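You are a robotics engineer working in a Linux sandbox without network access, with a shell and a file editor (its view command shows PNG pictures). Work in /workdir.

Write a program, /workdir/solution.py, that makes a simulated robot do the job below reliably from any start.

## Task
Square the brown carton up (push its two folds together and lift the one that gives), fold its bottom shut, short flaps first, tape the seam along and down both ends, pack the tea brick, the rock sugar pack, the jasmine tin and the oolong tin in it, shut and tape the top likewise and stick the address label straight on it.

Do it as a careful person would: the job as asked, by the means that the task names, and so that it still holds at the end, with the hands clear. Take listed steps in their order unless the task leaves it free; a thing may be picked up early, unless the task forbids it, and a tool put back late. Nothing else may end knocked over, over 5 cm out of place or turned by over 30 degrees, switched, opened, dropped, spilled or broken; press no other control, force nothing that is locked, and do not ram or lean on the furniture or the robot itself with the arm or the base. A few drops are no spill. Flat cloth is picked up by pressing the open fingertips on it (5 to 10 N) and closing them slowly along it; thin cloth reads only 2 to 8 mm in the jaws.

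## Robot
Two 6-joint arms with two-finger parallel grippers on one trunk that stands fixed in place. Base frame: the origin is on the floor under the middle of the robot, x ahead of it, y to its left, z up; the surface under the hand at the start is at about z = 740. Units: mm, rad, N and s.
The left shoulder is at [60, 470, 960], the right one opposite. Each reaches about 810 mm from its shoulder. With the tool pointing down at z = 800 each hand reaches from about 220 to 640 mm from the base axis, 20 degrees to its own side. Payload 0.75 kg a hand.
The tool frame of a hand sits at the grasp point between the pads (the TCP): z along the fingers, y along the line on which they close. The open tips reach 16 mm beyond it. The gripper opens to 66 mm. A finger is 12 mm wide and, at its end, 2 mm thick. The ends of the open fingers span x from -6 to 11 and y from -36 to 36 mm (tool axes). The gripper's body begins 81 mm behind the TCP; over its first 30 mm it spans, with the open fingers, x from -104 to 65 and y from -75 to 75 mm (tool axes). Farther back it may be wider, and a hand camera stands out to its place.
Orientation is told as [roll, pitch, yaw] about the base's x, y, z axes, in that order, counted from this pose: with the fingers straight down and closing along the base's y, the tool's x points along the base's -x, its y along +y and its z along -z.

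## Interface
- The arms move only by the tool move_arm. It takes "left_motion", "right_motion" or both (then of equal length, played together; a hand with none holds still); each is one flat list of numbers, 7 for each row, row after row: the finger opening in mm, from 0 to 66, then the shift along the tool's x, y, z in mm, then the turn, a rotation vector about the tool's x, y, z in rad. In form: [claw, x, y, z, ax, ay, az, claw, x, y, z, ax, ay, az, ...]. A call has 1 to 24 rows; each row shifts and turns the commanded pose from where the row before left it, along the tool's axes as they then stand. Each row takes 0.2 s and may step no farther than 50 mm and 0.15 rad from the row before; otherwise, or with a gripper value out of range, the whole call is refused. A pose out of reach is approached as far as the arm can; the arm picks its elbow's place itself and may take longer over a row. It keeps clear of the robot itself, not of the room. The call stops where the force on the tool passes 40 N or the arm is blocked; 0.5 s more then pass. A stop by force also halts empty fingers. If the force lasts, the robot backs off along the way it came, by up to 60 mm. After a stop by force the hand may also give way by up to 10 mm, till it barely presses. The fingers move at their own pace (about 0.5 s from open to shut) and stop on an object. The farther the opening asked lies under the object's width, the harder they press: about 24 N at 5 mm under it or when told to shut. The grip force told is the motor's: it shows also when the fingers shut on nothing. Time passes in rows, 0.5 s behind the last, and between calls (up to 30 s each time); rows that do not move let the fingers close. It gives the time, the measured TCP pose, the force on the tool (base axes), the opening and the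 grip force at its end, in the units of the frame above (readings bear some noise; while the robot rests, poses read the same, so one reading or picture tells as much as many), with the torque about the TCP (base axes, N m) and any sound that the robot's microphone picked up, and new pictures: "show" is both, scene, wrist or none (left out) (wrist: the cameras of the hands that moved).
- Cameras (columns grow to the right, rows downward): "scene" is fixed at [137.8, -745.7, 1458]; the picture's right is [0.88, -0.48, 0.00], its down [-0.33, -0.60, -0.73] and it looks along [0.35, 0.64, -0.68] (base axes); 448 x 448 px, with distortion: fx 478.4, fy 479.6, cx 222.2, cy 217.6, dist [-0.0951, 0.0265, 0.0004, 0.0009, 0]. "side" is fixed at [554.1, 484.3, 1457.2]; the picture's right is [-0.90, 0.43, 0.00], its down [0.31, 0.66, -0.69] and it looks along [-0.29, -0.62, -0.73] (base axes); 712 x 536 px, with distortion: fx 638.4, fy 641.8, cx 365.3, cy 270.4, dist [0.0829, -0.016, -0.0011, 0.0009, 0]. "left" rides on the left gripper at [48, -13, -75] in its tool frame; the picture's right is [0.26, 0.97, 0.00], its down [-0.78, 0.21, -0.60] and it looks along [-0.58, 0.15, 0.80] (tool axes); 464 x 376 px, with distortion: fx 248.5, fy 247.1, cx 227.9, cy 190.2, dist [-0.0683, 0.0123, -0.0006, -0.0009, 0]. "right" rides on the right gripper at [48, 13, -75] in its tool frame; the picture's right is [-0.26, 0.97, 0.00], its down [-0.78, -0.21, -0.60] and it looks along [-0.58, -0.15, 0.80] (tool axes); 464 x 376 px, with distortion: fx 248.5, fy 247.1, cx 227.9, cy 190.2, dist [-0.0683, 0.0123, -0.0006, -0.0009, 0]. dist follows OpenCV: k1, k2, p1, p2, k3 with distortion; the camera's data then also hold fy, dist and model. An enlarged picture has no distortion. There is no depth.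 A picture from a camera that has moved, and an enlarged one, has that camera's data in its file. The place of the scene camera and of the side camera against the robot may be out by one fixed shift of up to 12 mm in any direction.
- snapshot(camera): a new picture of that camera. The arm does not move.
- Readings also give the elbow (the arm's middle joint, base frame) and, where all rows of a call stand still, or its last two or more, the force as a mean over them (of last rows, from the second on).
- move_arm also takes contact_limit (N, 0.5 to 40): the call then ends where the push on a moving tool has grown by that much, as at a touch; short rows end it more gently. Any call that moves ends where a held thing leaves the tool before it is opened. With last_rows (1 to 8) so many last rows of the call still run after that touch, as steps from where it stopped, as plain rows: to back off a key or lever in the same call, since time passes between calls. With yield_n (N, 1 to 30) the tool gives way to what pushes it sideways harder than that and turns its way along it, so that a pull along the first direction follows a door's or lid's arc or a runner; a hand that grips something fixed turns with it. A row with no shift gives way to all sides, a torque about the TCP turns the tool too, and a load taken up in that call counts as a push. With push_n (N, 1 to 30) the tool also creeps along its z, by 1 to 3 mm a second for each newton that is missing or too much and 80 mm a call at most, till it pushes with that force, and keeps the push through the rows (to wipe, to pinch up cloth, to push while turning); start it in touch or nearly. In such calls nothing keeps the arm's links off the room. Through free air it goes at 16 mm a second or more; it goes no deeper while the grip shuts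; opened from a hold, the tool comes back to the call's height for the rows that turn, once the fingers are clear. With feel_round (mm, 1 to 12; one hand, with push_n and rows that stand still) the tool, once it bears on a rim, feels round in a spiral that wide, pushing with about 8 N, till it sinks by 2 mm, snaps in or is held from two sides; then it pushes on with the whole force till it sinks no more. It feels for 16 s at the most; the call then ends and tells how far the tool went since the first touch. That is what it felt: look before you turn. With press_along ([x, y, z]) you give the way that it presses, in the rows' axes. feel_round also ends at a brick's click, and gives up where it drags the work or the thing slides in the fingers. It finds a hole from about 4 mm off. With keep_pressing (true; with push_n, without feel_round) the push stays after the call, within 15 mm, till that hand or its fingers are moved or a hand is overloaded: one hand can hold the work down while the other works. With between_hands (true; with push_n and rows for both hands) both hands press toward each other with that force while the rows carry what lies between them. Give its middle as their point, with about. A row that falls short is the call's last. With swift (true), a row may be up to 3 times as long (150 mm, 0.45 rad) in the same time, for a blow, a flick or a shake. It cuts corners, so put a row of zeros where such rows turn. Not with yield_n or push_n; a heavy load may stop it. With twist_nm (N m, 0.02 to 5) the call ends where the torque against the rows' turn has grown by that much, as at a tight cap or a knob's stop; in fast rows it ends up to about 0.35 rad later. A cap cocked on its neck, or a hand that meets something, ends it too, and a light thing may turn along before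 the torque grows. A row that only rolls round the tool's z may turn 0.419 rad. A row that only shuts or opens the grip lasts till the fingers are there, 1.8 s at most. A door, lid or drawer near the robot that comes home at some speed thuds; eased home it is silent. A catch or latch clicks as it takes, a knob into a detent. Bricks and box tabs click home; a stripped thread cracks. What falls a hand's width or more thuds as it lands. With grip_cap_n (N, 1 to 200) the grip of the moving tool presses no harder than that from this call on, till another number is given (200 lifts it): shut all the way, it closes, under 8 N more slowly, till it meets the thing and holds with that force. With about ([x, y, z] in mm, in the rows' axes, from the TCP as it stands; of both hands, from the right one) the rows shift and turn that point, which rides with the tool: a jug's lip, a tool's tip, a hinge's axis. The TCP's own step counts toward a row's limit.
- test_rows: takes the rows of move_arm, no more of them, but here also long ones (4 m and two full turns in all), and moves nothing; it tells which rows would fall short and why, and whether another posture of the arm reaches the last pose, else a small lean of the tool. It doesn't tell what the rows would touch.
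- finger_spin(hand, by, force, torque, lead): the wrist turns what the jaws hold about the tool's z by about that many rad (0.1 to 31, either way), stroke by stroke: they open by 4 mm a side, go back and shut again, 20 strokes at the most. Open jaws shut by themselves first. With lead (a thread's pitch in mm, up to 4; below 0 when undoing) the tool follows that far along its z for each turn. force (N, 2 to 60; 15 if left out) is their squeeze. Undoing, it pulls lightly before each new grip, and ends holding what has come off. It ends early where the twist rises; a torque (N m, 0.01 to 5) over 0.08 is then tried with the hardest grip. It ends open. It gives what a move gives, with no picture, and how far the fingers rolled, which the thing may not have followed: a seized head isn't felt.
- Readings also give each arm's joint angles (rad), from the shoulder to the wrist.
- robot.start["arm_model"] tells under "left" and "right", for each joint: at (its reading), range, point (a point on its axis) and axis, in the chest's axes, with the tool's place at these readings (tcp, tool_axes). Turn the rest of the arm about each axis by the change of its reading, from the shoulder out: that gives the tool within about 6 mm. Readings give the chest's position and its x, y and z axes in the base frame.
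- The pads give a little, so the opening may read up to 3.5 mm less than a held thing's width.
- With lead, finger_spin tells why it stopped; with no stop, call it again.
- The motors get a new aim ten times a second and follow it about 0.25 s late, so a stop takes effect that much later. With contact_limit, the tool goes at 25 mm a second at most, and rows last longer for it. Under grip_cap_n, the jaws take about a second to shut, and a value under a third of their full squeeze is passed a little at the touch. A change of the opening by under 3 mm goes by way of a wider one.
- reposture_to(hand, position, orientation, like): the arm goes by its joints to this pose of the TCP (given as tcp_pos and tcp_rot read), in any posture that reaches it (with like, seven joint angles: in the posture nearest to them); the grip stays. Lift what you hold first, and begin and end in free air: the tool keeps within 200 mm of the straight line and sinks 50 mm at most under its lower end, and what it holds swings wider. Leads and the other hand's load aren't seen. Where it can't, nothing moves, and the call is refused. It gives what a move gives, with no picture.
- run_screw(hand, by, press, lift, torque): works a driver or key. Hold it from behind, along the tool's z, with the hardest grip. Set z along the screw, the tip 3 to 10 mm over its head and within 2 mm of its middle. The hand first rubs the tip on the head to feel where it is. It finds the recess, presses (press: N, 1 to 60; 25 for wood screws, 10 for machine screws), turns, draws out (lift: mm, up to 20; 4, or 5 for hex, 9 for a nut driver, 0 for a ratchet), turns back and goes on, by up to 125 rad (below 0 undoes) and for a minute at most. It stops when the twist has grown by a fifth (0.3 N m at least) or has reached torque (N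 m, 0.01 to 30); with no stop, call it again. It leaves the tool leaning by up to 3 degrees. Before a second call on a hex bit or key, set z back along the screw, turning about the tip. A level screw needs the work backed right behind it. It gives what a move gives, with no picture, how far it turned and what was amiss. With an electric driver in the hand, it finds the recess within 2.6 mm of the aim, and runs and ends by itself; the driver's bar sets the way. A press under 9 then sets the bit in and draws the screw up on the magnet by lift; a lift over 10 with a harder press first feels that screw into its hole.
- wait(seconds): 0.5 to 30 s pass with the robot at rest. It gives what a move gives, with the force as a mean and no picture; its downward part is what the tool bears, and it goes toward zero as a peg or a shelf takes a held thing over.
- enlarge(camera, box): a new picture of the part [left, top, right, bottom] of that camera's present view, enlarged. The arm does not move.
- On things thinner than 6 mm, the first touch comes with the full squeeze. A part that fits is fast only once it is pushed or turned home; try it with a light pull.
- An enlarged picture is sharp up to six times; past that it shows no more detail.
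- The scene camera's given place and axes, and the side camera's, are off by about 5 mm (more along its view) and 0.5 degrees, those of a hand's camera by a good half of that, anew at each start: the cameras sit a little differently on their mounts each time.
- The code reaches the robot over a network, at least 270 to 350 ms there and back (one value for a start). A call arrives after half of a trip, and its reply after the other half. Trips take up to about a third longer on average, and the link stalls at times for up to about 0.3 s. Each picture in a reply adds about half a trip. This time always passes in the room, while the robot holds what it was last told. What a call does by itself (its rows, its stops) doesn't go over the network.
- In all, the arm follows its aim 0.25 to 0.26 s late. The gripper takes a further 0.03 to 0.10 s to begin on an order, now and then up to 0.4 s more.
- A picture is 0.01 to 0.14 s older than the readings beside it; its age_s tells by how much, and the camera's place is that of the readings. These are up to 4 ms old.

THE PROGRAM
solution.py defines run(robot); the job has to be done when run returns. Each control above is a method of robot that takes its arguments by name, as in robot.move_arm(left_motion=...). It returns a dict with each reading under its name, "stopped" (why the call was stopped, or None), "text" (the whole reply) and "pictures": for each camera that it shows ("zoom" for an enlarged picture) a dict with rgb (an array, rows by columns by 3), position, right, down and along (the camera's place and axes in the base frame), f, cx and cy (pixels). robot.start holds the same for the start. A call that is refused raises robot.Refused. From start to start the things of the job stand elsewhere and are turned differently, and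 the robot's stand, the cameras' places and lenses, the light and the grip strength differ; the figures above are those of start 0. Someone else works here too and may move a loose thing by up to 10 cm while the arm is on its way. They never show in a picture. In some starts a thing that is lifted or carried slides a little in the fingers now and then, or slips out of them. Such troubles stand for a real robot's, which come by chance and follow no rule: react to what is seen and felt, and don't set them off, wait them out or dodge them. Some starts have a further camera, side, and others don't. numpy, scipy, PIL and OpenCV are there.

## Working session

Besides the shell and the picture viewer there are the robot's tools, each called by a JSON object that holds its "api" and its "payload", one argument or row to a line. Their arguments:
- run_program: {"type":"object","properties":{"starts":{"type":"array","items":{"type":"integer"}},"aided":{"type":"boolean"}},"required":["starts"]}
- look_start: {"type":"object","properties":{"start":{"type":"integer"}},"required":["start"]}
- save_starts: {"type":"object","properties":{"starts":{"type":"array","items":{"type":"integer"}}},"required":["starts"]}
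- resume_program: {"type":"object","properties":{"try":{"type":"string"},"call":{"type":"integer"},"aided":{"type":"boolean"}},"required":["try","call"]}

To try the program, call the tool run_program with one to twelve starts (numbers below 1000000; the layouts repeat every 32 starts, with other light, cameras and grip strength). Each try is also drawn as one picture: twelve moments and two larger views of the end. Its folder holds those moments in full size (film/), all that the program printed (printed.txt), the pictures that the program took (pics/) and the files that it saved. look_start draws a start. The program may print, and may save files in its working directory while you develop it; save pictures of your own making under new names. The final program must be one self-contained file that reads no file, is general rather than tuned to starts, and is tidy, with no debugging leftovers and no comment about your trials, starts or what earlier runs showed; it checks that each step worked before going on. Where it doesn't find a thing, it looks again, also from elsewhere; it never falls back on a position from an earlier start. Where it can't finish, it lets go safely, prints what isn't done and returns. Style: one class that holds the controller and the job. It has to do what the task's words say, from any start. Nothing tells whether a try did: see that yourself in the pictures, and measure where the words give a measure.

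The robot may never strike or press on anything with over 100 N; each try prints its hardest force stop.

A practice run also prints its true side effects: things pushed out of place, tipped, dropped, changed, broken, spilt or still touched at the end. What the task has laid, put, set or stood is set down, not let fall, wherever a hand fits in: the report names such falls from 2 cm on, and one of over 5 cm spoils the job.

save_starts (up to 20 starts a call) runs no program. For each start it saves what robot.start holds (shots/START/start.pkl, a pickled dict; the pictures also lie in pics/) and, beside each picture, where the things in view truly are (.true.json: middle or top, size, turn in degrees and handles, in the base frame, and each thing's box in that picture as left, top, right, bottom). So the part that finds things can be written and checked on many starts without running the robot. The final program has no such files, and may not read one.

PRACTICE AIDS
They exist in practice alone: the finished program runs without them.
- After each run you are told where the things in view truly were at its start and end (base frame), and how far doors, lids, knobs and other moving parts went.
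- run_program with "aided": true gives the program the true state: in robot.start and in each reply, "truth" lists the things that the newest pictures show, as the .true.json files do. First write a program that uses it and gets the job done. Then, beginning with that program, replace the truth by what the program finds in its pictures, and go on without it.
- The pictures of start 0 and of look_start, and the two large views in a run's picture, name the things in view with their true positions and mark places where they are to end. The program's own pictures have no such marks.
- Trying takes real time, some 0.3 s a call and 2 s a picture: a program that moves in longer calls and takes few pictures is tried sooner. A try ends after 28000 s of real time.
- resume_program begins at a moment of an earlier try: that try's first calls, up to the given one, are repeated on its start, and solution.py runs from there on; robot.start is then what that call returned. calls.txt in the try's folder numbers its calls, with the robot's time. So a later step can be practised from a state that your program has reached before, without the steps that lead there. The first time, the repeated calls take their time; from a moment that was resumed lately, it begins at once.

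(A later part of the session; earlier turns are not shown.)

```bash
cd /workdir; cat src/f_tape.py src/g_turn.py
```

```text
    # ------------------------------------------------------------------------------------------------------- taping

    @staticmethod
    def gun_way(place, skew, stand):
        """Places of the gun that stand it up on its nose and lift it, as the fingers can only hold it hanging.

        It begins turned by the skew about the spot where it is gripped.
        """
        yaw, stand = place[2] + skew, np.array([*stand, TABLE])
        nose, ahead = placed(GUN_GRIP, place) + turn(Z, yaw) @ (GUN_NOSE - GUN_GRIP), bearing(stand - SHOULDER['right'])
        stops = [(nose + (stand - nose) * t, yaw + wrap(ahead + 30 - yaw) * t, 42 * t) for t in np.linspace(0, 1, 6)]
        stops += [(stand, ahead + 30 + 105 * t, 42 + 46 * sin(90 * t)) for t in np.linspace(0, 1, 8)[1:]]
        stops.append((stand + Z * 130, ahead + 135, 88))
        return [by_tip(point, turn(Z, yaw) @ turn(Y, pitch), GUN_NOSE) for point, yaw, pitch in stops]

    def see_gun_in_hand(self):
        """Measures how the gun sits in the fingers, by its red handle and the rim of its hub."""
        view, (position, axes) = self.snap('right')[0], self.pose('right')
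        hub = drum(130, 26, 37, 52, 53)
        parts = [grid((-55, -10, 14), (71.5, 10, 42)), hub[hub[:, 0] < 120]]

        def seat(values):
            own = rotation(np.radians([0, *values[2:]])) @ ON_GUN
            return by_tip(np.array([values[0], 0, values[1]]), own, GUN_GRIP)

        def shape(values):
            origin, own = seat(values)
            return [position + (origin + part @ own.T) @ axes.T for part in parts]

        fits = [fit([view], shape, (*guess, 0), (10, 8, 10, 4), (9, 4, 2, 1.2), inside='pink', outside=('not pink',))
                for guess in ((0, 0, 0), (0, 12, 0), (14, 0, 0), (12, 10, 0), (28, 0, 0), (0, 0, -14))]
        values, agreeing = max(fits, key=lambda result: result[1])
        self.seen = [view], values, agreeing, shape(values); print(self.robot.calls, 'seat', values, round(agreeing, 2), self.opening('right'), self.reading['right_grasp_force'])
        if agreeing < 0.6 or self.opening('right') < 12:
            raise Trouble('the tape gun is not in the hand')
        self.hold('right', 'tape gun', *seat(values))

    def take_gun(self):
        """Picks up the tape gun and lets it hang from the level right hand."""
        place = self.see('tape gun')

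        def plan(skew, stand):
            way = [(origin + axes @ GUN_GRIP, axes @ ON_GUN) for origin, axes in self.gun_way(place, skew, stand)]
            return [shifted(way[0], Z * 70)] + way

        way = self.choose('right', plan, range(0, 25, 3), GUN_STANDS, enough=8, flipped=False, gap=44,
                          ignore=('tape gun', 'table'))
        self.travel('right', self.solve('right', *way[0], False)[0], 44)
        self.settle('right')
        seen = find(self.snap('right', *self.fixed), 'tape gun', places_near(place, 112, 45, (15, 15, 7)), ())
        if seen is None or np.linalg.norm(placed(GUN_GRIP, seen) - placed(GUN_GRIP, place)) > 9:
            raise Trouble('the tape gun has been moved')
        self.go('right', way[1], step=14)
        self.settle('right')
        if not 15 < self.grip('right', 0) < 27:
            self.grip('right', 50)
            self.go('right', way[0])
            raise Trouble('the tape gun was missed')
        self.see_gun_in_hand()
        self.arms['right'].load.weight /= 2
        self.go('right', *way[2:-1], step=18)
        self.arms['right'].load.weight *= 2
        self.go('right', way[-1], self.pose_at('right', self.crossing('right', False)), step=25)
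        self.cross_wrist('right')

    def hang_gun(self):
        """Brings the hanging gun from wherever it is to beside the carton's near end, above the flaps."""
        self.see_gun_in_hand()
        here, ready = self.aim('right'), self.rolling(-180, 70, 192)
        way = [(np.maximum(here[0], (-np.inf, -np.inf, ready[0][2])), here[1]), ready[:2]]
        self.go('right', *((point, frame(heading(bearing(axes[:, 2])) + Z * 0.08, axes[:, 0]), Z * 0) for point, axes in way),
                step=25)

    def return_gun(self, place):
        """Lays the gun down at that place, by the way that it was picked up."""
        def plan(skew, stand):
            way = [self.carrying('right', *stop) for stop in self.gun_way(place, skew, stand)]
            return way[::-1] + [backed(way[0], 75)]

        if not self.arms['right'].load.name:
            self.take_gun()
        if self.arms['right'].goal[4] < 0:
            self.hang_gun()
            self.go('right', self.pose_at('right', self.crossing('right', True)), step=25)
            self.cross_wrist('right')
        self.see_gun_in_hand()
        way = self.choose('right', plan, range(0, 25, 3), GUN_STANDS, enough=8, least=-8, ignore=('table',))
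        self.go('right', way[0], shifted(way[1], Z * 15), step=25)
        self.settle('right', within=3)
        self.arms['right'].load.weight /= 2
        self.go('right', *way[1:-1], step=18)
        self.arms['right'].load = EMPTY
        self.go('right', way[-2])
        self.grip('right', 44)
        self.go('right', way[-1], step=20)
        self.note('tape gun', place)

    def top_height(self):
        return self.middle_height() + HINGE_LONG + BOARD

    def press_flaps(self):
        """Holds both long flaps down with the open left fingers."""
        top = self.top_height()
        poses = [self.on_carton((70, 0, top + up), self.from_left(), (0, 0, -down)) for up, down in ((80, 0), (45, 0), (20, 5), (0, 13))]
        self.travel('left', poses[0][:2], 52)
        self.settle('left', within=3)
        self.go('left', *poses[1:], step=9)
        self.note_carton(self.places['carton'], flaps=SHUT)

    def press_far_flap(self):
        """Takes the left hand off the seam, to hold the carton down beside the gun's way."""
        def plan(swing, tilt, along):
            return [self.on_carton((along, -67, self.top_height() + up), lean(180 - swing, tilt, -90), (0, 0, -down))
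                    for up, down in ((35, 0), (0, 13))]

        self.go('left', (*shifted(self.aim('left'), Z * 12), Z * 0), backed(shifted(self.aim('left'), Z * 30), 60), step=15)
        way = self.choose('left', plan, (40, 33, 26), (60, 52, 68), (85, 97), gap=0, ignore=('carton', 'right'))
        self.travel('left', way[0][:2], 0, margin=20)
        self.settle('left', within=3)
        self.go('left', way[1], step=9)

    def rolling(self, along, up, angle, push=(0, 0), dip=0.0):
        """The pose that has the gun's roller there, measured from the middle of the carton's top, and pushes so."""
        load = self.arms['right'].load
        return self.on_carton((along, 0, self.top_height() + up), turn(X, dip) @ gun_axes(angle) @ load.axes.T,
                              (push[0], 0, push[1]), load.tip)

    def roll(self, *poses):
        """Runs the gun through those poses, while the left hand braces the carton against it. Tells what was heard."""
        brace, self.sounds = self.aim('left'), []
        self.move({'right': poses, 'left': [(*brace, pose[2] * (-0.7, -0.7, 0) - Z * 13) for pose in poses]}, step=8)
        self.gun_rep()
        return ' '.join(self.sounds)

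    def tape_wall(self, side, stops):
        """Rolls along an end wall, and presses harder at each stop where the tape is not heard to come off the roll."""
        heard = ''
        for up, angle, dip in stops:
            for push in (5.5, 8):
                sounds = self.roll(self.rolling(side * (END + ROLLER), up, angle, (-side * push, 0), dip))
                if 'rip' in sounds:
                    break
            heard += sounds
        return heard

    def lay_tape(self):
        """Runs the gun up one end, along the seam and down the other end, and draws it away to cut the tape."""
        at, wall, dip = self.rolling, END + ROLLER, 12 * self.carton.sealed
        self.go('right', at(-wall - 55, 30, 205), at(-wall - 40, -40, 232), at(-wall - 18, -47, 232), step=20)
        self.settle('right')
        near = self.tape_wall(-1, ((-47, 232, 0), (-31, 235, 0), (-14, 233, 0)))
        self.roll(at(-wall, -10, 230), at(-wall, 10, 220), at(6 - END, ROLLER + 4, 203))
        along = self.roll(at(10 - END, ROLLER, 195, (1, -6)))
        along += self.roll(at(12 - END, ROLLER + 5, 193), at(25 - END, ROLLER + 4, 187))
        along += self.roll(at(26 - END, ROLLER, 186, (0, -7)), at(-65, ROLLER, 182, (0, -7)))
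        if np.linalg.norm(self.tip('right') - placed((-65, 0, self.top_height() + ROLLER), self.places['carton'])) > 19:
            raise Trouble('the roller is caught')
        along += self.roll(at(-10, ROLLER, 178, (0, -7)))
        self.press_far_flap()
        along += self.roll(at(40, ROLLER, 175, (0, -7)), at(END - 5, ROLLER, 168, (0, -7)))
        self.roll(at(wall + 1, 9, 150, (0, -3)), at(wall + 6, -3, 115), at(wall + 6, -15, 100, dip=dip / 4))
        self.settle('right')
        far = self.tape_wall(1, ((-15, 100, dip / 4), (-32, 100, dip * 0.6), (-49, 102, dip)))
        self.roll(at(wall + 12, -47, 105, dip=dip))
        self.go('right', at(END + 50, -46, 115, dip=dip / 2), at(END + 90, -20, 135), at(END + 100, 60, 150), step=12); self.gun_rep()
        self.go('left', (*shifted(self.aim('left'), Z * 20), Z * 0), step=10)
        self.go('right', at(END + 60, 90, 175), step=25)
        return min(near.count('rip'), far.count('rip')) > 1 and 'snap' not in along + far

    def bare_spots(self):
        """How many spots along the seam and down its two ends show no tape."""
        self.see_carton(states=[SPRUNG])
        place, top, end = self.places['carton'], self.top_height(), END
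        views = self.snap(*self.cameras)
        for hand, side in (('right', -1), ('left', 1)):
            views.append(self.look_at(hand, placed((side * end, 0, top - 15), place), (220, 290, 360), (40, 50, 60),
                                      azimuths=place[2] + 90 + side * 90 + np.arange(-45, 46, 15), margin=35))
            self.park(hand)
        spots = [((side * end, 0, top - down), X * side) for side in (-1, 1) for down in (10, 30)]
        spots += [((along, 0, top), Z) for along in range(-100, 101, 20)]
        points, normals = (np.array(values) for values in zip(*spots))
        taped = np.zeros(len(spots), bool)
        for view in views:
            across = placed(points[:, None] + Y * np.array([-10, 10, -45, 45])[:, None], place)
            warmth = sample(view.warmth, project(view, across))
            lane, beside = warmth[:, :2].mean(1), warmth[:, 2:].mean(1)
            sight_line = (view.pose[0] - across[:, 0]) @ turn(Z, place[2])
            facing = (sight_line * normals).sum(1) > 0.25 * np.linalg.norm(sight_line, axis=1)
            taped |= facing & (lane > 1.08) & (lane > beside + 0.22)
        print('   taped', taped.astype(int))
        return (~taped).sum()

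    def tape_once(self, home):
        """One strip from end to end. Tells whether it was heard to go on in one piece."""
        self.park('left')
        if self.arms['right'].load.name:
            self.see_gun_in_hand()
            if self.arms['right'].goal[4] > 0 or self.arms['right'].load.axes[0, 0] < cos(14):
                self.return_gun(home)
        if not self.arms['right'].load.name:
            self.take_gun()
        self.hang_gun()
        if self.arms['right'].load.axes[0, 0] < cos(14):
            raise Trouble('the tape gun has turned in the fingers')
        self.see_carton(('left',), [SPRUNG])
        self.press_flaps()
        return self.lay_tape()

    def tape(self):
        """Tapes the seam, and again where the sound or a look tells that tape is missing."""
        home = self.attempt(self.see, 'tape gun')
        for _ in range(3):
            if not self.attempt(self.tape_once, home, tries=5):
                print('Once more, as the tape broke off.')
                self.attempt(self.tape_once, home, tries=5)
            self.attempt(self.return_gun, home)
            if not self.attempt(self.bare_spots):
                return
        raise Trouble('the tape does not hold everywhere')

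    def tip_over(self):
        """Lifts the carton between two fingertips, off its middle, so that it swings round onto its far wall."""
        self.see_carton()
        place, near, below = self.places['carton'], 56.0, 25.0
        start, rest = self.middle_height() - below, HALF_WIDE + near
        stops = [(45, near, start, 0), (2, near, start, 0), (2, near, start, 8), (2, near, 200, 8), (2, 45, 168, 8),
                 (2, below, rest, 8), (2, below, rest, 0), (45, below, rest, 0)]
        self.obstacles['sweep'] = [block(place, (-92, -170, 0), (92, 190, 340))]

        def way(hand, side, swings, tilts):
            def plan(swing, tilt):
                return [self.on_carton((side * (HALF_LONG + off), y, z), lean(90 + side * 90 + swing, tilt),
                                       (-side * push, 0, 0)) for off, y, z, push in stops]

            return self.choose(hand, plan, swings, tilts, gap=0, ignore=('carton', OTHER[hand]))

        try:
            ways = {'left': way('left', 1, (-10, -20, 0, -30, 10), (60, 66, 54, 72, 48)),
                    'right': way('right', -1, (-25, -32, -39, -18), (64, 70, 58, 52))}
        finally:
            del self.obstacles['sweep']
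        for hand, own in ways.items():
            self.travel(hand, own[0][:2], 0, margin=30)
        self.settle(*HANDS, within=3)
        for k in range(1, len(stops)):
            self.move({hand: own[k:k + 1] for hand, own in ways.items()}, step=10)
            self.rep(str(stops[k])); self.tr()
        self.note_carton(place, lying=True, sealed=True, flaps=[0] * 4)
```

```bash
cd /workdir; cat src/h_pack.py src/i_label.py src/x_job.py src/y_run.py
```

```text
    # ------------------------------------------------------------------------------------------------------ packing

    def gap_around(self, name, places, height):
        """How far a thing in each of those places is from the other things, at that height."""
        rim = MODELS[name].parts[0] if is_round(name) else ring(GOODS[name][0] / 2, GOODS[name][1] / 2, 0)
        return self.free_around(swept(rim * (1, 1, 0) + Z * height, np.array(places)), (name,))

    def is_free(self, name, places):
        return (places[:, 0] > self.edge + 45) & (self.gap_around(name, places, 10) > 8)

    def grasp_room(self, hand, name, places, tilt, roll=0):
        """The room for taking a thing up from each of those places, and from all that look alike."""
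        plans = [gripping(name, same, tilt, roll) for place in places for same in alike(name, place)]
        room = self.room(hand, plans, gap=WIDE, ignore=(name, 'table', OTHER[hand])).reshape(len(places), -1)
        return np.minimum(room, self.gap_around(name, places, LABEL_HEIGHT)[:, None] * 2)

    def pick(self, hand, name, tilt, roll=0):
        """Takes up one of the goods, after a last look at it between the open fingers."""
        place = alike(name, self.places[name])[self.grasp_room(hand, name, [self.places[name]], tilt, roll).argmax()]
        self.park(OTHER[hand])
        self.travel(hand, gripping(name, place, tilt, roll)[0], WIDE, margin=30)
        self.settle(hand, within=3)
        seen = find(self.snap(hand), name, self.spots(name, place[:2] - 112, place[:2] + 112), self.boxes(name))
        print('   pick', hand, name, place, seen, self.true_place(name))
        change = None if seen is None else np.r_[(seen - place)[:2], 0 if is_round(name) else wrap(seen[2] - place[2], 180)]
        if change is None or np.linalg.norm(change) > 14:
            raise Trouble(f'the {name} has been moved')
        place = place + change
        way = gripping(name, place, tilt, roll)
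        self.go(hand, way[1], step=20)
        self.settle(hand, within=1.5)
        self.go(hand, way[2], step=12)
        self.settle(hand, within=2.5)
        self.rep('on', hand)
        if abs(self.grip(hand, 0) - GOODS[name][1] + 1) > 5:
            self.grip(hand, WIDE)
            self.go(hand, way[0])
            raise Trouble(f'the {name} was missed')
        self.rep('shut', hand); print(self.true_place(name))
        position, axes = self.pose(hand)
        self.hold(hand, name, (placed(np.zeros(3), place) - position) @ axes * [1, 0, 1], axes.T @ turn(Z, place[2]))
        self.go(hand, way[-1], step=20)

    def put(self, hand, point, yaw, gap):
        """Lowers what a hand holds onto that point and lets go."""
        pose = self.carrying(hand, point, turn(Z, yaw))
        self.go(hand, shifted(pose, Z * 14), step=14)
        self.settle(hand)
        self.arms[hand].load = EMPTY
        self.go(hand, (*pose, -Z * 2), step=5)
        self.rep('down', hand)
        self.grip(hand, gap)
        return pose

    def slide_goods(self, name):
        """Slides a thing that no hand can take, under two fingertips, to where one can."""
        place = self.places[name]
        goals = places_near(place, 80, 0 if is_round(name) else 50, (9, 9, 1 if is_round(name) else 7))
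        goals = goals[np.linalg.norm((goals - place)[:, :2], axis=1) > 1]
        goals = goals[np.all([self.is_free(name, place + (goals - place) * t) for t in (0.4, 0.7, 1)], 0)]
        rooms = [self.grasp_room(hand, name, goals, tilt).max(1) for hand, tilt in product(HANDS, (12, 30))]
        merit = np.minimum(np.max(rooms, 0), 22) - np.linalg.norm(goals - place, axis=1) * 0.05

        def plan(hand, goal, swing, tilt):
            ahead = bearing(np.r_[place[:2], 0] - SHOULDER[hand]) + swing
            way = [by_tip(placed(Z * GOODS[name][2], place + change), lean(ahead + change[2], tilt), TIP_EDGE)
                   for change in np.linspace(0, goal - place, 4)]
            return [shifted(way[0], Z * 35), *way, shifted(way[-1], Z * 35)]

        options = list(product(HANDS, goals[np.argsort(-merit)[:25]], (0, 20, -20, 40, -40), (30, 42, 54)))
        rooms = [self.room(hand, [plan(*option) for option in options if option[0] == hand], gap=26,
                           ignore=(name, OTHER[hand])) for hand in HANDS]
        best = (np.minimum(rooms, 14) - np.linspace(0, 8, len(options) // 2)).argmax()
        if np.ravel(rooms)[best] < 0:
            raise Trouble(f'there is no room to take the {name}')
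        hand, way = options[best][0], plan(*options[best])
        self.relay = np.ravel(rooms)[best], options[best]
        self.park(OTHER[hand])
        self.travel(hand, way[0], 26, margin=30)
        self.settle(hand)
        self.go(hand, (*way[1], -Z * 5), (*way[2], unit(way[2][0] - way[1][0]) * 2 - Z * 5), *way[3:5], step=9)
        self.go(hand, (*way[5], Z * 0), step=15)
        self.note(name, options[best][1])

    def carry(self, name, goals):
        """Moves one of the goods to the first of the goals that leaves room, or at least to where it can be taken."""
        plans = []
        for hand, tilt, roll in product(HANDS, (20, 32, 8, 44), (0, 180)):
            taking = min(self.grasp_room(hand, name, [self.places[name]], tilt, roll).max(), 16) - len(plans) * 0.5
            if taking > max([4] + [plan[0] for plan in plans]):
                room = np.minimum(self.grasp_room(hand, name, goals, tilt, roll), taking)
                k, way = np.unravel_index(room.argmax(), room.shape)
                plans.append((room.max(), hand, tilt, roll, alike(name, goals[k])[way]))
        room, hand, tilt, roll, goal = max(plans, key=lambda plan: plan[0], default=[0] * 5)
        if room < 4:
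            return self.slide_goods(name)
        self.relay = room, hand, tilt, roll, goal
        self.pick(hand, name, tilt, roll)
        self.travel(hand, gripping(name, goal, tilt, roll)[-1], margin=30)
        pose = self.put(hand, placed(np.zeros(3), goal), goal[2], WIDE)
        self.go(hand, (*backed(pose, 20), Z * 0), backed(pose, 70), step=20)
        self.note(name, goal)

    def set_aside(self, name):
        """Moves one of the goods to the left, as far as a hand can take it."""
        self.see(name)
        spots = grid((300, -60, -90), (540, 270, 60), (9, 12, 1 if is_round(name) else 6))
        reach = np.linalg.norm(spots[:, :2] - SHOULDER['left'][:2], axis=1)
        self.carry(name, spots[reach.argsort()][(self.is_free(name, spots) & (reach < 660))[reach.argsort()]])

    def gather(self):
        """Fetches the goods that only the right hand can reach, before the carton stands in its way."""
        for name, _ in product(GOODS, range(3)):
            if np.linalg.norm(self.places[name][:2] - SHOULDER['left'][:2]) > 690:
                self.attempt(self.set_aside, name)

    def bring_near(self, name):
        """A step toward a place where the right hand can take a thing in the way that fits into the carton."""
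        spots = grid((260, -80, 0), (500, 100, 165), (13, 10, 1 if is_round(name) else 12))
        spots = spots[self.is_free(name, spots)]
        room = self.grasp_room('right', name, spots, SLOTS[name][3]).max(1)
        if (room > 14).sum() > 2:
            return self.carry(name, spots[np.argsort(-room)[:min(25, (room > 14).sum())]])
        others = [other for other in GOODS if other in self.obstacles and other != name]
        if not others:
            raise Trouble(f'there is no room to pass the {name} on')
        self.set_aside(min(others, key=lambda other: np.linalg.norm(self.places[other][:2] - (370, -20))))

    def lower_in(self, name):
        """Sets what the right hand holds on the carton's floor; the hand passes between the flaps on a slant."""
        x, y, yaw, _ = SLOTS[name]

        def spot(up):
            point = np.array([x, y, 2 * BOARD + 1 + up]) - heading(yaw) * np.clip((up - 85) / 2, 0, 40)
            return placed(point, self.places['carton']), turn(Z, self.places['carton'][2] + yaw)

        self.travel('right', self.carrying('right', *spot(215)), margin=30)
        self.see_carton(('left',))
        way = [self.carrying('right', *spot(up)) for up in (215, 165, 110, 85, 50)]
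        for pose in way[1:]:
            self.go('right', pose, step=14)
            self.settle('right')
        self.put('right', spot(0)[0], self.places['carton'][2] + yaw, GOODS[name][1] + 9)
        self.tr(); print(self.true_place(name), spot(0)[0])
        self.go('right', (*way[-1], Z * 0), *way[-2::-1], step=14); self.tr()

    def pack_one(self, name):
        for _ in range(6):
            if self.grasp_room('right', name, [self.see(name)], SLOTS[name][3]).max() > 6:
                self.pick('right', name, SLOTS[name][3])
                return self.lower_in(name)
            self.bring_near(name); print('relay', self.relay)
        raise Trouble(f'the {name} cannot be brought within reach')

    def pack(self):
        self.attempt(self.see_carton)
        for name in GOODS:
            self.attempt(self.pack_one, name, tries=5)

    # ---------------------------------------------------------------------------------------------------- labelling

    def label_ways(self):
        """The left hand's poses that peel the label off by its free end, and those that lay it on the far flap."""
        place, top = self.places['label'], self.top_height()

        def ways(skew, roll, pitch):
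            def axes(pitch):
                return turn(Y, pitch) @ turn(Z, skew) @ frame(X, Y * roll)

            taking = [by_tip(placed((x, 0, LABEL_HEIGHT + z), place), turn(Z, place[2]) @ axes(pitch + more))
                      for x, z, more in ((-38, -2, 0), (-36, 12, 3), (-30, 30, 5), (-25, 55, 5), (-30, 110, 0))]
            laying = [self.on_carton(LABEL_SPOT + (x, 0, top + z), turn(Z, 180) @ axes(17))[:2]
                      for x, z in ((26, 70), (26, 44), (32, 30), (36, 18), (37, 9), (60, 12), (90, 30))]
            return [backed(taking[0], 40)] + taking, laying

        options = list(product((0, -12, 20, -20, 28, -28, -36), (1, -1), (20, 15, 27)))
        takings, layings = zip(*(ways(*option) for option in options))
        room = np.minimum(self.room('left', takings, gap=24, ignore=('label',)),
                          self.room('left', layings, gap=0, ignore=('carton',)))
        best = (np.minimum(room, 20) - np.abs(options) @ (0.1, 0, 0.1)).argmax()
        self.left_room = room[best], options[best]  # DEV
        if room[best] < -8:
            raise Trouble('the left hand has no room to take the label')
        return takings[best], layings[best]

    def find_label(self, views, parts):
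        """By how much a label of that shape is shifted and turned from its spot on the carton's top."""
        def shape(change):
            moved = [part @ turn(Z, change[2]).T + (change[0], change[1], self.top_height()) for part in parts]
            return [placed(part + LABEL_SPOT, self.places['carton']) for part in moved]

        fits = [fit(views, shape, (0, y, yaw), (8, 8, 6), (12, 6, 2.5), inside='white', outside=('coloured', 'table'))
                for y, yaw in product((0, -14, 14), (0, -12, 12))]
        change, agreeing = max(fits, key=lambda result: result[1])
        self.seen = views, change, agreeing, shape(change); print('   label', change, round(agreeing, 2))
        if agreeing < 0.3:
            raise Trouble('the label is not where it should be')
        return change

    def pressing_label(self, along, up=0.0, force=0.0):
        return self.on_carton(LABEL_SPOT + (along - up * 0.6, 0, self.top_height() + up), lean(0, 28), (0, 0, -force), TIP_EDGE)

    def take_label(self):
        """Brings the label over its spot, and returns the poses that lay it down from there."""
        self.see('label')
        taking, laying = self.label_ways()
        self.travel('left', taking[0], 24)
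        self.settle('left')
        self.go('left', taking[1], step=10)
        self.settle('left', within=1.5)
        self.grip('left', 0)
        self.go('left', *taking[2:], step=8)
        self.arms['left'].load = HELD_LABEL
        try:
            self.travel('left', laying[0], margin=30)
        finally:
            self.arms['left'].load = EMPTY
        self.settle('left', within=1.5)
        self.travel('right', self.pressing_label(-25, 130)[:2], WIDE, show='wrist')
        change = self.find_label([self.view('right', self.reading['pictures']['right'])], hanging_label((26, 0, 70))); lab(self, 'over')
        spot, twist = placed(LABEL_SPOT, self.places['carton']), turn(Z, -change[2])
        seen = spot + turn(Z, self.places['carton'][2]) @ (0, change[1], 0)
        return [(spot + twist @ (position - seen), twist @ axes) for position, axes in laying]

    def stick_label(self, laying):
        """Lays the label down from its far end. The right fingers hold it while the left ones come off its glue."""
        self.go('left', *laying[:2], step=6)
        self.settle('left', within=1.5)
        self.go('left', *laying[2:5], step=5); lab(self, 'laid')
        self.arms['right'].gap = 40
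        self.go('right', self.pressing_label(-25, 15))
        self.go('right', self.pressing_label(-25, 0, 7), step=6); lab(self, 'held'); self.rep()
        self.grip('left', 8)
        self.go('left', *laying[5:], step=5); lab(self, 'off')
        self.go('right', self.pressing_label(-25, 12), step=10)
        self.park('left')

    def press_label(self):
        """Presses the label on all over, and checks that it lies straight."""
        self.travel('right', self.pressing_label(-40, 12)[:2], margin=10)
        for gap, alongs in ((46, (-40, -13, 13, 40)), (0, (40, 13, -13, -40))):
            self.grip('right', gap)
            for along in alongs:
                self.go('right', *(self.pressing_label(along, *press) for press in ((10, 0), (0, 8), (0, 8), (10, 0))), step=9)
        self.go('right', self.pressing_label(-40, 60))
        self.see_carton()
        view = self.look_at('right', placed(LABEL_SPOT + Z * self.top_height(), self.places['carton']), (200, 260), (10, 25))
        change = self.find_label([view], [grid((-50, -35, 0), (50, 35, 0.2))]); lab(self, 'end')
        if abs(change[2]) > 6:
            raise Trouble('the label is not straight')

    def label(self):
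        self.attempt(self.see_carton)
        self.stick_label(self.attempt(self.take_label))
        self.attempt(self.press_label)

    # ------------------------------------------------------------------------------------------------------ the job

    def steps(self):
        def tried(step):
            return lambda: self.attempt(step)

        return [('finding the things', tried(self.survey)), ('fetching the far goods', self.gather),
                ('squaring the carton up', self.square_up), ('standing it bottom up', tried(self.stand_up)),
                ('shutting the bottom', tried(self.shut)), ('taping the bottom', self.tape),
                ('tipping the carton over', tried(self.tip_over)), ('standing it upright', tried(self.stand_up)),
                ('packing the goods', self.pack), ('shutting the top', tried(self.shut)), ('taping the top', self.tape),
                ('sticking the label on', self.label), ('clearing the hands away', tried(self.park))]

    def let_go(self):
        for hand in HANDS:
            with suppress(Trouble):
                self.back_off(hand)
                self.park(hand)

    def do_job(self):
        steps = self.steps()
        for k, (_, step) in enumerate(steps):
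            try:
                step()
            except Trouble as trouble:
                print(f'Giving up, as {trouble}. Not done: {", ".join(name for name, _ in steps[k:])}.')
                return self.let_go()
        print('The carton is packed, taped and labelled.')


def run(robot):
    Packer(robot).do_job()
```

```bash
cd /workdir; cat src/z_dev.py; cat tmp/run.py; cat tmp/dry.py; cat tmp/d10.py
```

```text
# DEV -------------------------------------------------------------------------------------------------------------
import pickle, glob, time, traceback
np.set_printoptions(precision=1, suppress=True, linewidth=200)


class Proxy:
    def __init__(s, robot):
        s.robot, s.start, s.Refused, s.calls, s.T, s.new = robot, robot.start, robot.Refused, 0, {}, {}
        s.note(robot.start)

    def note(s, r):
        s.new = {t['name']: t for t in r.get('truth', [])} or s.new
        s.T.update(s.new)

    def __getattr__(s, k):
        def f(**a):
            s.calls += 1
            if time.time() > DEADLINE: raise SystemError('out of real time')
            r = getattr(s.robot, k)(**a)
            s.note(r)
            return r
        return f


class Dev(Packer):
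    def save(s, tag):
        d = {k: v for k, v in s.__dict__.items() if k not in ("robot", "reading") and not callable(v)}
        pickle.dump((s.robot.calls, d, {k: v for k, v in s.reading.items() if k != 'pictures'}, s.robot.T), open(f'st_{tag}.pkl', 'wb'))
        print(f'[{tag} call {s.robot.calls} t {s.reading["clock"]:.0f} cpu {time.process_time():.0f}]')

    def load(s, path):
        s.robot.calls, d, s.reading, T = pickle.load(open(path, 'rb'))
        for a in d['arms'].values():
            if not hasattr(a.load, 'weight'): a.load = EMPTY
        s.__dict__.update(d); s.robot.T = {**T, **s.robot.T}

    def tr(s, tag=''):
        T = s.robot.T; c = T.get('brown carton'); e = ''
        if c and not s.carton.lying:
            P = s.places['carton']; d = np.array(c['centre'][:2]) - P[:2]; yaw = P[2] + wrap(c['yaw'] - P[2], 180)
            n = heading(yaw + 90)[:2]; d = d - n * 81.5 * np.sign(d @ n)
            e = 'off(a,y,yaw) %.0f %.0f %.0f z %.0f tilt %.0f' % (d @ heading(P[2])[:2], d @ heading(P[2] + 90)[:2], yaw - P[2], c['centre'][2], c['tilt'])
        print('   ', tag, e or c and (np.array(c['centre']), c['yaw'], c['tilt']), ' '.join(''.join(w[0] for w in k.split()[2:4]).upper() + '=%.0f' % t['now'] for k, t in sorted(T.items()) if 'now' in t and abs(t['now']) > 1.5 and k.split()[2:4] not in (['back', 'wall'], ['right', 'wall'])))

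    def cs(s, tag=''):
        T = s.robot.new; g = lambda n: np.array(T['brown carton' + n]['centre']) if 'brown carton' + n in T else None
        e = None
        for p, q, k in ((' left wall', ' right wall', 0), (' front wall', ' back wall', 0)):
            if g(p) is not None and g(q) is not None: e = ((g(p) + g(q)) / 2)[:2] - s.places['carton'][:2]
        print(s.robot.calls, tag, 'seen', s.seen[1], 'agree %.2f' % s.seen[2], 'true-seen', e); s.tr('   ')

    def rep(s, tag='', *hands):
        print(s.robot.calls, tag, *[f"{h[0]} F{np.round(s.reading[h + '_force'])} lag{(s.pose(h)[0] - s.aim(h)[0]).round()} g{s.opening(h):.0f}" for h in hands or HANDS], [l[-12:] for l in s.reading['text'].split('\n') if 'heard' in l] or '')


def begin(robot, resume=None):
    if resume is None:
        return Dev(Proxy(robot))
    job = Dev.__new__(Dev); job.robot = Proxy(robot)
    job.load(glob.glob(f'/workdir/runs/{resume[0]:03d}_start{resume[1]}/st_{resume[2]}.pkl')[0])
    return job


def guarded(f):
    def run(robot):
        try:
            f(robot)
        except Exception:
            print(traceback.format_exc()); builtins.print(traceback.format_exc()[-400:])
    return run


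def true_gun(s):
    t = s.robot.new.get('red tape gun')
    if not t or s.arms['right'].load.name != 'tape gun': return ''
    o, a = s.carried('right')
    return 'true-held handle', np.array(t['handles'][0]) - (o + a @ [0, 0, 29]), 'centre', np.array(t['centre']) - (o + a @ [93.5, 17, 29]), 'tilt', t['tilt'], round(np.degrees(np.arccos(a[2, 2])))
Dev.true_gun = true_gun


def gun_rep(s, tag=''):
    P = s.places['carton']; R = turn(Z, P[2]); f = lambda p: (p - placed(Z * s.top_height(), P)) @ R
    a = s.aim('right'); t = s.robot.new.get('red tape gun'); e = ''
    if t:
        h, c = np.array(t['handles'][0]), np.array(t['centre']); A = s.carried('right')[1]
        u, w = unit(A @ [93.5, 17, 0]), unit(c - h); A = rotation(np.cross(u, w)) @ A; d = A[:, 0] @ R
        roller = f(h + A @ [235, -33.5, 0]); C = s.robot.new.get('brown carton')
        if C:
            yaw = P[2] + wrap(C['yaw'] - P[2], 180); n = heading(yaw + 90); o = np.r_[C['centre'][:2], 0]
            o = o - n * 81.5 * np.sign((o - np.r_[P[:2], 0]) @ n)
            roller = (h + A @ [235, -33.5, 0] - o - Z * (TABLE + s.top_height())) @ turn(Z, yaw)
        e = 'TRUE %s phi %.0f dip %.0f' % (roller.round(), np.degrees(np.arctan2(-d[0], d[2])) % 360, np.degrees(np.arcsin(d[1])))
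    print(s.robot.calls, tag, 'aim', f(a[0] + a[1] @ s.arms['right'].load.tip).round(), 'at', f(s.tip('right')).round(), 'F', (s.reading['right_force'] @ R).round(), e, ''.join(w[0] for w in ' '.join(s.sounds).replace(',', '').split() if w in ('rip', 'snap')).upper(), s.brief())
Dev.gun_rep = gun_rep


def brief(s):
    c = s.robot.new.get('brown carton')
    if not c: return ''
    P = s.places['carton']; d = np.array(c['centre'][:2]) - P[:2]; yaw = P[2] + wrap(c['yaw'] - P[2], 180)
    n = heading(yaw + 90)[:2]; d = d - n * 81.5 * np.sign(d @ n)
    return 'box %.0f %.0f %.0f' % (d @ heading(P[2])[:2], d @ heading(P[2] + 90)[:2], yaw - P[2])
Dev.brief = brief



def true_place(s, name):
    t = s.robot.new.get(name)
    return t and (np.array(t['centre']), t['yaw'], t['tilt'])
Dev.true_place = true_place


def zoom(j, cam, p, half=45):
    v = j.snap(cam)[0]; c = project(v, p).clip(half, v.size - half - 1)
    j.robot.enlarge(camera=cam, box=[int(c[0]-half), int(c[1]-half), int(c[0]+half), int(c[1]+half)])


def lab(j, tag):
    t = j.robot.new.get('address label'); P = j.places['carton']; R = turn(Z, P[2]); f = lambda p: ((np.array(p) - placed(Z * j.top_height(), P)) @ R).round()
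    print(j.robot.calls, tag, t and (f(t['centre']), 'yaw', round(wrap(t['yaw'] - P[2] + 90, 180)), 'tilt', t['tilt'], t['foot_top_z']), 'tip', f(j.tip('left')), 'F', np.round(j.reading['left_force']), j.brief(), j.sounds[-1:] if 'heard' in j.reading['text'] else '')


def quiet(j):
    j.rep = j.tr = j.cs = j.gun_rep = lambda *a: None


import builtins, sys
LOG = open('log.txt', 'w', buffering=1)
def print(*a, **k):
    builtins.print(*a, file=LOG, **k)
    if a and isinstance(a[0], str) and a[0].startswith(('Once more', 'Giving', '!!', 'Traceback')): builtins.print(CUR[0].robot.calls if CUR else '', ' '.join(map(str, a))[:400])
CUR = []


def job(robot, resume=None, stop=99):
    j = begin(robot, resume); CUR.append(j)
    first = int(resume[2]) + 1 if resume else 0
    for k, (name, step) in enumerate(j.steps()):
        if k < first: continue
        if k > stop: break
        print(f'==== {k} {name}')
        try:
            step()
        except Trouble as t:
            print(f'!! step {k} {name}: {t}', [f.name for f in traceback.extract_tb(t.__traceback__)][2:])
            j.save('fail'); j.snap(*j.cameras)
            return j
        j.save(str(k))
    builtins.print('done', j.robot.calls, 'calls, cpu %.0f' % time.process_time())
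    return j

@guarded
def run(robot):
    job(robot)
from off import *
import traceback
LAY2=pickle.load(open('tmp/lay2.pkl','rb'))
class Null:
    def __getattr__(s,k): return lambda *a,**k:None
class Dry(Packer):
    def __init__(s,n):
        s.arms={h:SimpleNamespace(offset=np.zeros(6),shift=np.zeros(3),gap=WIDE,load=EMPTY,goal=PARKED[h],trim=np.zeros(6),force=np.zeros(3),ordered=PARKED[h]) for h in HANDS}
        s.places,s.obstacles,s.sounds={}, {}, []; s.robot=Null(); s.fixed=['scene']
        s.carton=SimpleNamespace(lying=True,sealed=False,shear=0.0,flaps=[0]*4); s.random=np.random.default_rng(0)
        P,s.edge=LAY2[n]; s.note_flat(P['carton'])
        for k in P:
            if k!='carton': s.note(k,P[k])
        s.home=dict(s.places); s.worst={}; s.stage=''; s.held=set(); s.log=[]; s.setup()
    def setup(s): pass
    def told_joints(s,h): return s.arms[h].goal
    def order(s,h,q,f): return q
    def play(s,tracks,**o):
        for h,t in tracks.items():
            a=s.arms[h]; Q=np.vstack([np.linspace(p,q,3)[1:] for p,q in zip([a.ordered]+list(t[:-1]),t)]); a.ordered=t[-1]
            c,r=s.spheres(h,Q); fn=sys._getframe(); names=[]
            while fn: names.append(fn.f_code.co_name); fn=fn.f_back
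            st=[n for n in names if n not in('play','move','go','shift','grip','park','touch_down','grasp','look_at','look_from')]
            st=st[0] if st[0]!='travel' else 'travel/'+st[1]
            for k,b in list(s.obstacles.items())+[('body',ROBOT_BODY)]:
                if k!='carton' and k not in s.held:
                    d=min((distance_to(x,c)-r).min() for x in b); key=(st,h[0],k); s.worst[key]=min(s.worst.get(key,99),d)
            key=(st,h[0],'joint'); s.worst[key]=min(s.worst.get(key,99),(joint_room(Q).min()+.1)*100)
            key=(st,h[0],'reach'); s.worst[key]=min(s.worst.get(key,99),(UPPER_ARM+FOREARM-np.linalg.norm(forward(h,Q)[3]-SHOULDER[h],axis=1)).min())
            key=(st,h[0],'base'); s.worst[key]=min(s.worst.get(key,99),np.linalg.norm((forward(h,Q)[3]-SHOULDER[h])[:,:2],axis=1).min()-175)
        (c,r),(c2,r2)=[s.spheres(h,s.arms[h].goal) for h in HANDS]; key=(st,'','arms'); s.worst[key]=min(s.worst.get(key,99),(cdist(c,c2)-r[:,None]-r2).min())
    def settle(s,*a,**k): pass
    def opening(s,h): return 3
    def touch_down(s,h,pose,f): s.go(h,pose); return 0
    def see_flat(s): s.park(); return s.places['carton']
    def see_carton(s,hands=HANDS,**k):
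        if hands: s.park(*hands)
    def why(s,h,poses,gap=None,flipped=None):
        for p in poses:
            q,sl=s.solve(h,p[0],p[1],flipped); c,r=s.spheres(h,q,gap)
            D={k:min((distance_to(x,c)-r).min() for x in b) for k,b in list(s.obstacles.items())+[('body',ROBOT_BODY)]}; D['table']=(c[:,2]-r).min()-TABLE
            c2,r2=s.spheres(OTHER[h],s.arms[OTHER[h]].goal); D['other']=(cdist(c,c2)-r[:,None]-r2).min()
            print(p[0].round(),q.round(2).tolist(),'slack %.0f jr %.2f base %.0f'%(sl,joint_room(q),np.linalg.norm((forward(h,q)[3]-SHOULDER[h])[:2])),{k:round(v) for k,v in D.items() if v<25})
    def rep(s,*a): pass
    def tr(s,*a): pass
    def show(s,lim=8): return '; '.join('%s %s %s %.0f'%(*k,v) for k,v in s.worst.items() if v<lim)
def each(f,starts=range(32),lim=8,cls=Dry):
    from multiprocessing import Pool
    global _one
    def _one(n):
        j=cls(n); t=time.time(); e=''
        try: e=f(j) or ''
        except Trouble as x: e='!! %s @%s'%(x,[fr.name for fr in traceback.extract_tb(x.__traceback__)][2:5])
        return '%d %s | %s'%(n,e,j.show(lim))
    _one.__qualname__='_one'
    with Pool(2) as p:
        for r in p.imap(_one,starts): print(r)
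from dry import *
class D(Dry):
    def see(s,n): return s.places[n]
    def snap(s,*a): return []
    def opening(s,h): return 21
    def see_gun_in_hand(s): s.hold('right','tape gun',*by_tip(np.zeros(3),rotation(np.radians([0,SEAT,0]))@ON_GUN,GUN_GRIP)); s.held={'tape gun'}
    def gun_rep(s): pass
    def play(s,tracks,**o):
        if 'right' in tracks and s.arms['right'].load.name:
            a=s.arms['right']; t=tracks['right']; Q=np.vstack([np.linspace(p,q,4)[1:] for p,q in zip([a.ordered]+list(t[:-1]),t)])
            p,R=forward('right',Q)[:2]; nose=(p+R@(a.load.origin+a.load.axes@GUN_NOSE))[:,2]
            tq=np.abs((R@a.load.axes)[:,2,2])*(nose>TABLE+6); s.tq=max(getattr(s,'tq',0),tq.max())
        super().play(tracks,**o)
    def see_carton(s,hands=HANDS,states=()):
        if hands: s.park(*hands)
import core
SEAT=float(sys.argv[1]); sealed=int(sys.argv[2])
def f(j):
    core.find=lambda v,n,p,b:j.places[n]
    for g in GOODS:
        if j.places[g][1]<40: j.obstacles.pop(g)
    j.carton.sealed=bool(sealed); j.note_carton(j.work_place(),lying=False,flaps=SPRUNG)
    home=j.places['tape gun']; j.take_gun(); r=j.left_room[:2]
    j.hang_gun(); j.press_flaps(); j.lay_tape(); j.return_gun(home)
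    return '%s %.0f %s ret %.0f %s tilt %.0f'%(j.places['carton'],*r,*j.left_room[:2],np.degrees(np.arcsin(j.tq)))
each(f,cls=D,lim=6)
```

```bash
cd /workdir; ls runs | tail -22 | tr '\n' ' '; echo; grep -n "aim\|Once\|taped\|seat\|====" runs/102_start12/log.txt | cut -c1-210 | sed -n 1,90p
```

```text
093_start20 094_start20 095_start20 096_start20 097_start20 098_start20 099_start20 100_start20 101_start14 101_start7 102_start0 102_start1 102_start12 102_start14 102_start16 102_start2 102_start22 102_start26 102_start3 102_start31 103_start2 104_start22 
1:==== 0 finding the things
3:==== 1 fetching the far goods
5:==== 2 squaring the carton up
19:==== 3 standing it bottom up
29:==== 4 shutting the bottom
73:==== 5 taping the bottom
74:201 seat [-1.4  2.2  0.4 -0.7] 0.87 21.8 33.3
75:206 seat [-2.   4.2 -1.5 -1.4] 0.89 21.8 33.6
78:218 aim [-125.    0.  -47.] at [-125.    2.  -43.] F [-8. -3. -7.] handle err [ 2. -1.  1.] phi 234 ['heard: rip'] box 5 -1 -0
79:219 aim [-125.    0.  -31.] at [-122.    1.  -30.] F [-4.  0. -9.] handle err [ 3. -1.  0.] phi 236 ['heard: rip'] box 7 -1 -0
80:220 aim [-125.   -0.  -14.] at [-123.    2.  -12.] F [-6.  0. -9.] handle err [ 4. -1.  2.] phi 235 ['heard: rip'] box 7 -2 -0
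81:221 aim [-107.    0.   16.] at [-109.    2.   16.] F [-1.  0. -7.] handle err [ 2. -1.  1.] phi 203  box 5 -1 -0
82:222 aim [-103.    0.   12.] at [-111.    5.    8.] F [-3. -3.  2.] handle err [ 3. -1.  1.] phi 195 ['heard: rip'] box 5 -1 -0
83:223 aim [-88.  -0.  16.] at [-92.   3.  15.] F [ 1. -1. -8.] handle err [ 3. -1.  1.] phi 188  box 5 -1 -0
84:224 aim [-65.   0.  12.] at [-74.   4.  10.] F [-3.  3.  1.] handle err [ 2. -2.  1.] phi 182 ['heard: rip'] box 5 -1 -0
85:225 aim [-10.   0.  12.] at [-20.   1.  10.] F [-4.  3.  2.] handle err [ 2. -1.  1.] phi 179 ['rd: rip, rip'] box 5 -1 -0
86:229 aim [108.  -0.  12.] at [97.  0. 10.] F [-4.  3. -1.] handle err [ 2. -2.  1.] phi 169 ['ip, rip, rip'] box 4 -2 -0
87:231 aim [131.  -0. -15.] at [125.  -4.  -4.] F [-5.  3. -3.] handle err [ 3. -1.  4.] phi 101  box 4 -2 -0
88:234 aim [125.   0. -15.] at [122.  -1. -13.] F [12. -3. -7.] handle err [ 3. -2.  5.] phi 102 ['heard: rip'] box 3 -3 1
89:235 aim [125.  -0. -32.] at [121.  -3. -30.] F [ 4.  0. -1.] handle err [ 4. -2.  6.] phi 102  box 3 -3 1
90:236 aim [125.   0. -32.] at [121.  -3. -30.] F [ 5.  0. -2.] handle err [ 3. -1.  6.] phi 102  box 3 -3 1
91:237 aim [125.  -0. -49.] at [120.  -2. -46.] F [ 4. -0. -1.] handle err [ 3. -1.  5.] phi 104 ['heard: rip'] box 3 -4 1
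92:238 aim [137.   0. -47.] at [137.   0. -48.] F [-4.  2. -4.] handle err [ 3. -2.  6.] phi 109  box 3 -4 1
93:239 aim [213.  -0.  60.] at [215.   1.  57.] F [ 2. -0. -6.] handle err [-0. -2.  4.] phi 154 ['heard: snap'] box 3 -4 1
94:242 seat [0.  3.4 0.3 0.1] 0.87 21.8 33.0
95:246 seat [-2.1  3.1 -2.8 -0.3] 0.85 21.8 33.2
98:   taped [1 1 1 1 1 1 1 1 1 1 1 1 1 1 1]
100:==== 6 tipping the carton over
118:==== 7 standing it upright
124:==== 8 packing the goods
187:==== 9 shutting the top
231:==== 10 taping the top
232:568 seat [-1.9  0.5  0.6  0. ] 0.84 22.0 32.9
233:Once more, as the arm stopped: stopped in row 24 (right hand): the held thing left the tool; the commanded pose is now the measured one.
234:581 seat [-0.9  1.7  0.6 -0.4] 0.82 21.8 32.9
235:586 seat [-1.8  4.6 -2.7 -1.4] 0.9 21.8 33.1
238:597 aim [-125.    0.  -47.] at [-126.    1.  -44.] F [-8. -2. -8.] handle err [ 3. -2.  1.] phi 234 ['heard: rip'] box 4 -1 0
239:598 aim [-125.   -0.  -31.] at [-124.    2.  -32.] F [-5.  0. -8.] handle err [ 4. -1.  3.] phi 234 ['heard: rip'] box 4 -1 0
240:599 aim [-125.    0.  -14.] at [-124.    3.  -13.] F [-7. -2. -9.] handle err [ 5. -1.  3.] phi 232 ['heard: rip'] box 4 -1 0
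241:600 aim [-107.    0.   16.] at [-111.    2.   11.] F [-2. -5. -7.] handle err [ 4. -1.  0.] phi 202  box 4 -1 0
242:601 aim [-103.    0.   12.] at [-120.    2.    5.] F [-5. -3.  2.] handle err [ 3. -1. -0.] phi 193 ['heard: rip'] box 4 -1 0
243:602 aim [-88.   0.  16.] at [-95.   0.  12.] F [-1. -3. -7.] handle err [ 4. -1. -0.] phi 186  box 4 -1 0
244:603 aim [-65.  -0.  12.] at [-78.  -1.  10.] F [-2.  2.  2.] handle err [ 2. -1.  1.] phi 181 ['heard: rip'] box 4 -1 0
245:604 aim [-10.   0.  12.] at [-26.  -4.   9.] F [-3.  3.  3.] handle err [ 2. -1.  1.] phi 176 ['rd: rip, rip'] box 4 -1 0
246:609 aim [108.   0.  12.] at [91. -9. 10.] F [-3.  3.  6.] handle err [ 2. -2.  2.] phi 167 ['ip, rip, rip'] box 4 -1 0
247:611 aim [131.   0. -15.] at [123. -10. -11.] F [-6.  3. -2.] handle err [ 3. -1.  3.] phi 99  box 3 -1 0
248:614 aim [125.  -0. -15.] at [121.  -2. -11.] F [12. -3. -8.] handle err [ 3. -1.  6.] phi 103 ['heard: rip'] box 3 -1 0
249:615 aim [125.  -0. -32.] at [120.  -2. -25.] F [-2.  5. -2.] handle err [ 3. -2.  6.] phi 103 ['heard: rip'] box 3 -1 0
250:616 aim [125.  -0. -49.] at [120.  -1. -45.] F [ 4.  1. -6.] handle err [ 3. -3.  5.] phi 104 ['heard: rip'] box 3 -1 0
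251:617 aim [137.   0. -47.] at [139.   2. -47.] F [ 1. -1. -6.] handle err [ 2. -3.  6.] phi 109  box 3 -1 0
252:618 aim [213.  -0.  60.] at [217.   3.  59.] F [ 6. -3. -6.] handle err [-1. -3.  3.] phi 155 ['heard: snap'] box 3 -1 0
253:621 seat [ 0.5  3.3 -0.5  0.1] 0.86 22.0 33.4
254:625 seat [0.9 3.3 1.  0.2] 0.83 21.8 33.0
257:   taped [1 1 1 1 1 1 1 1 1 1 1 1 1 1 1]
259:==== 11 sticking the label on
273:==== 12 clearing the hands away
```

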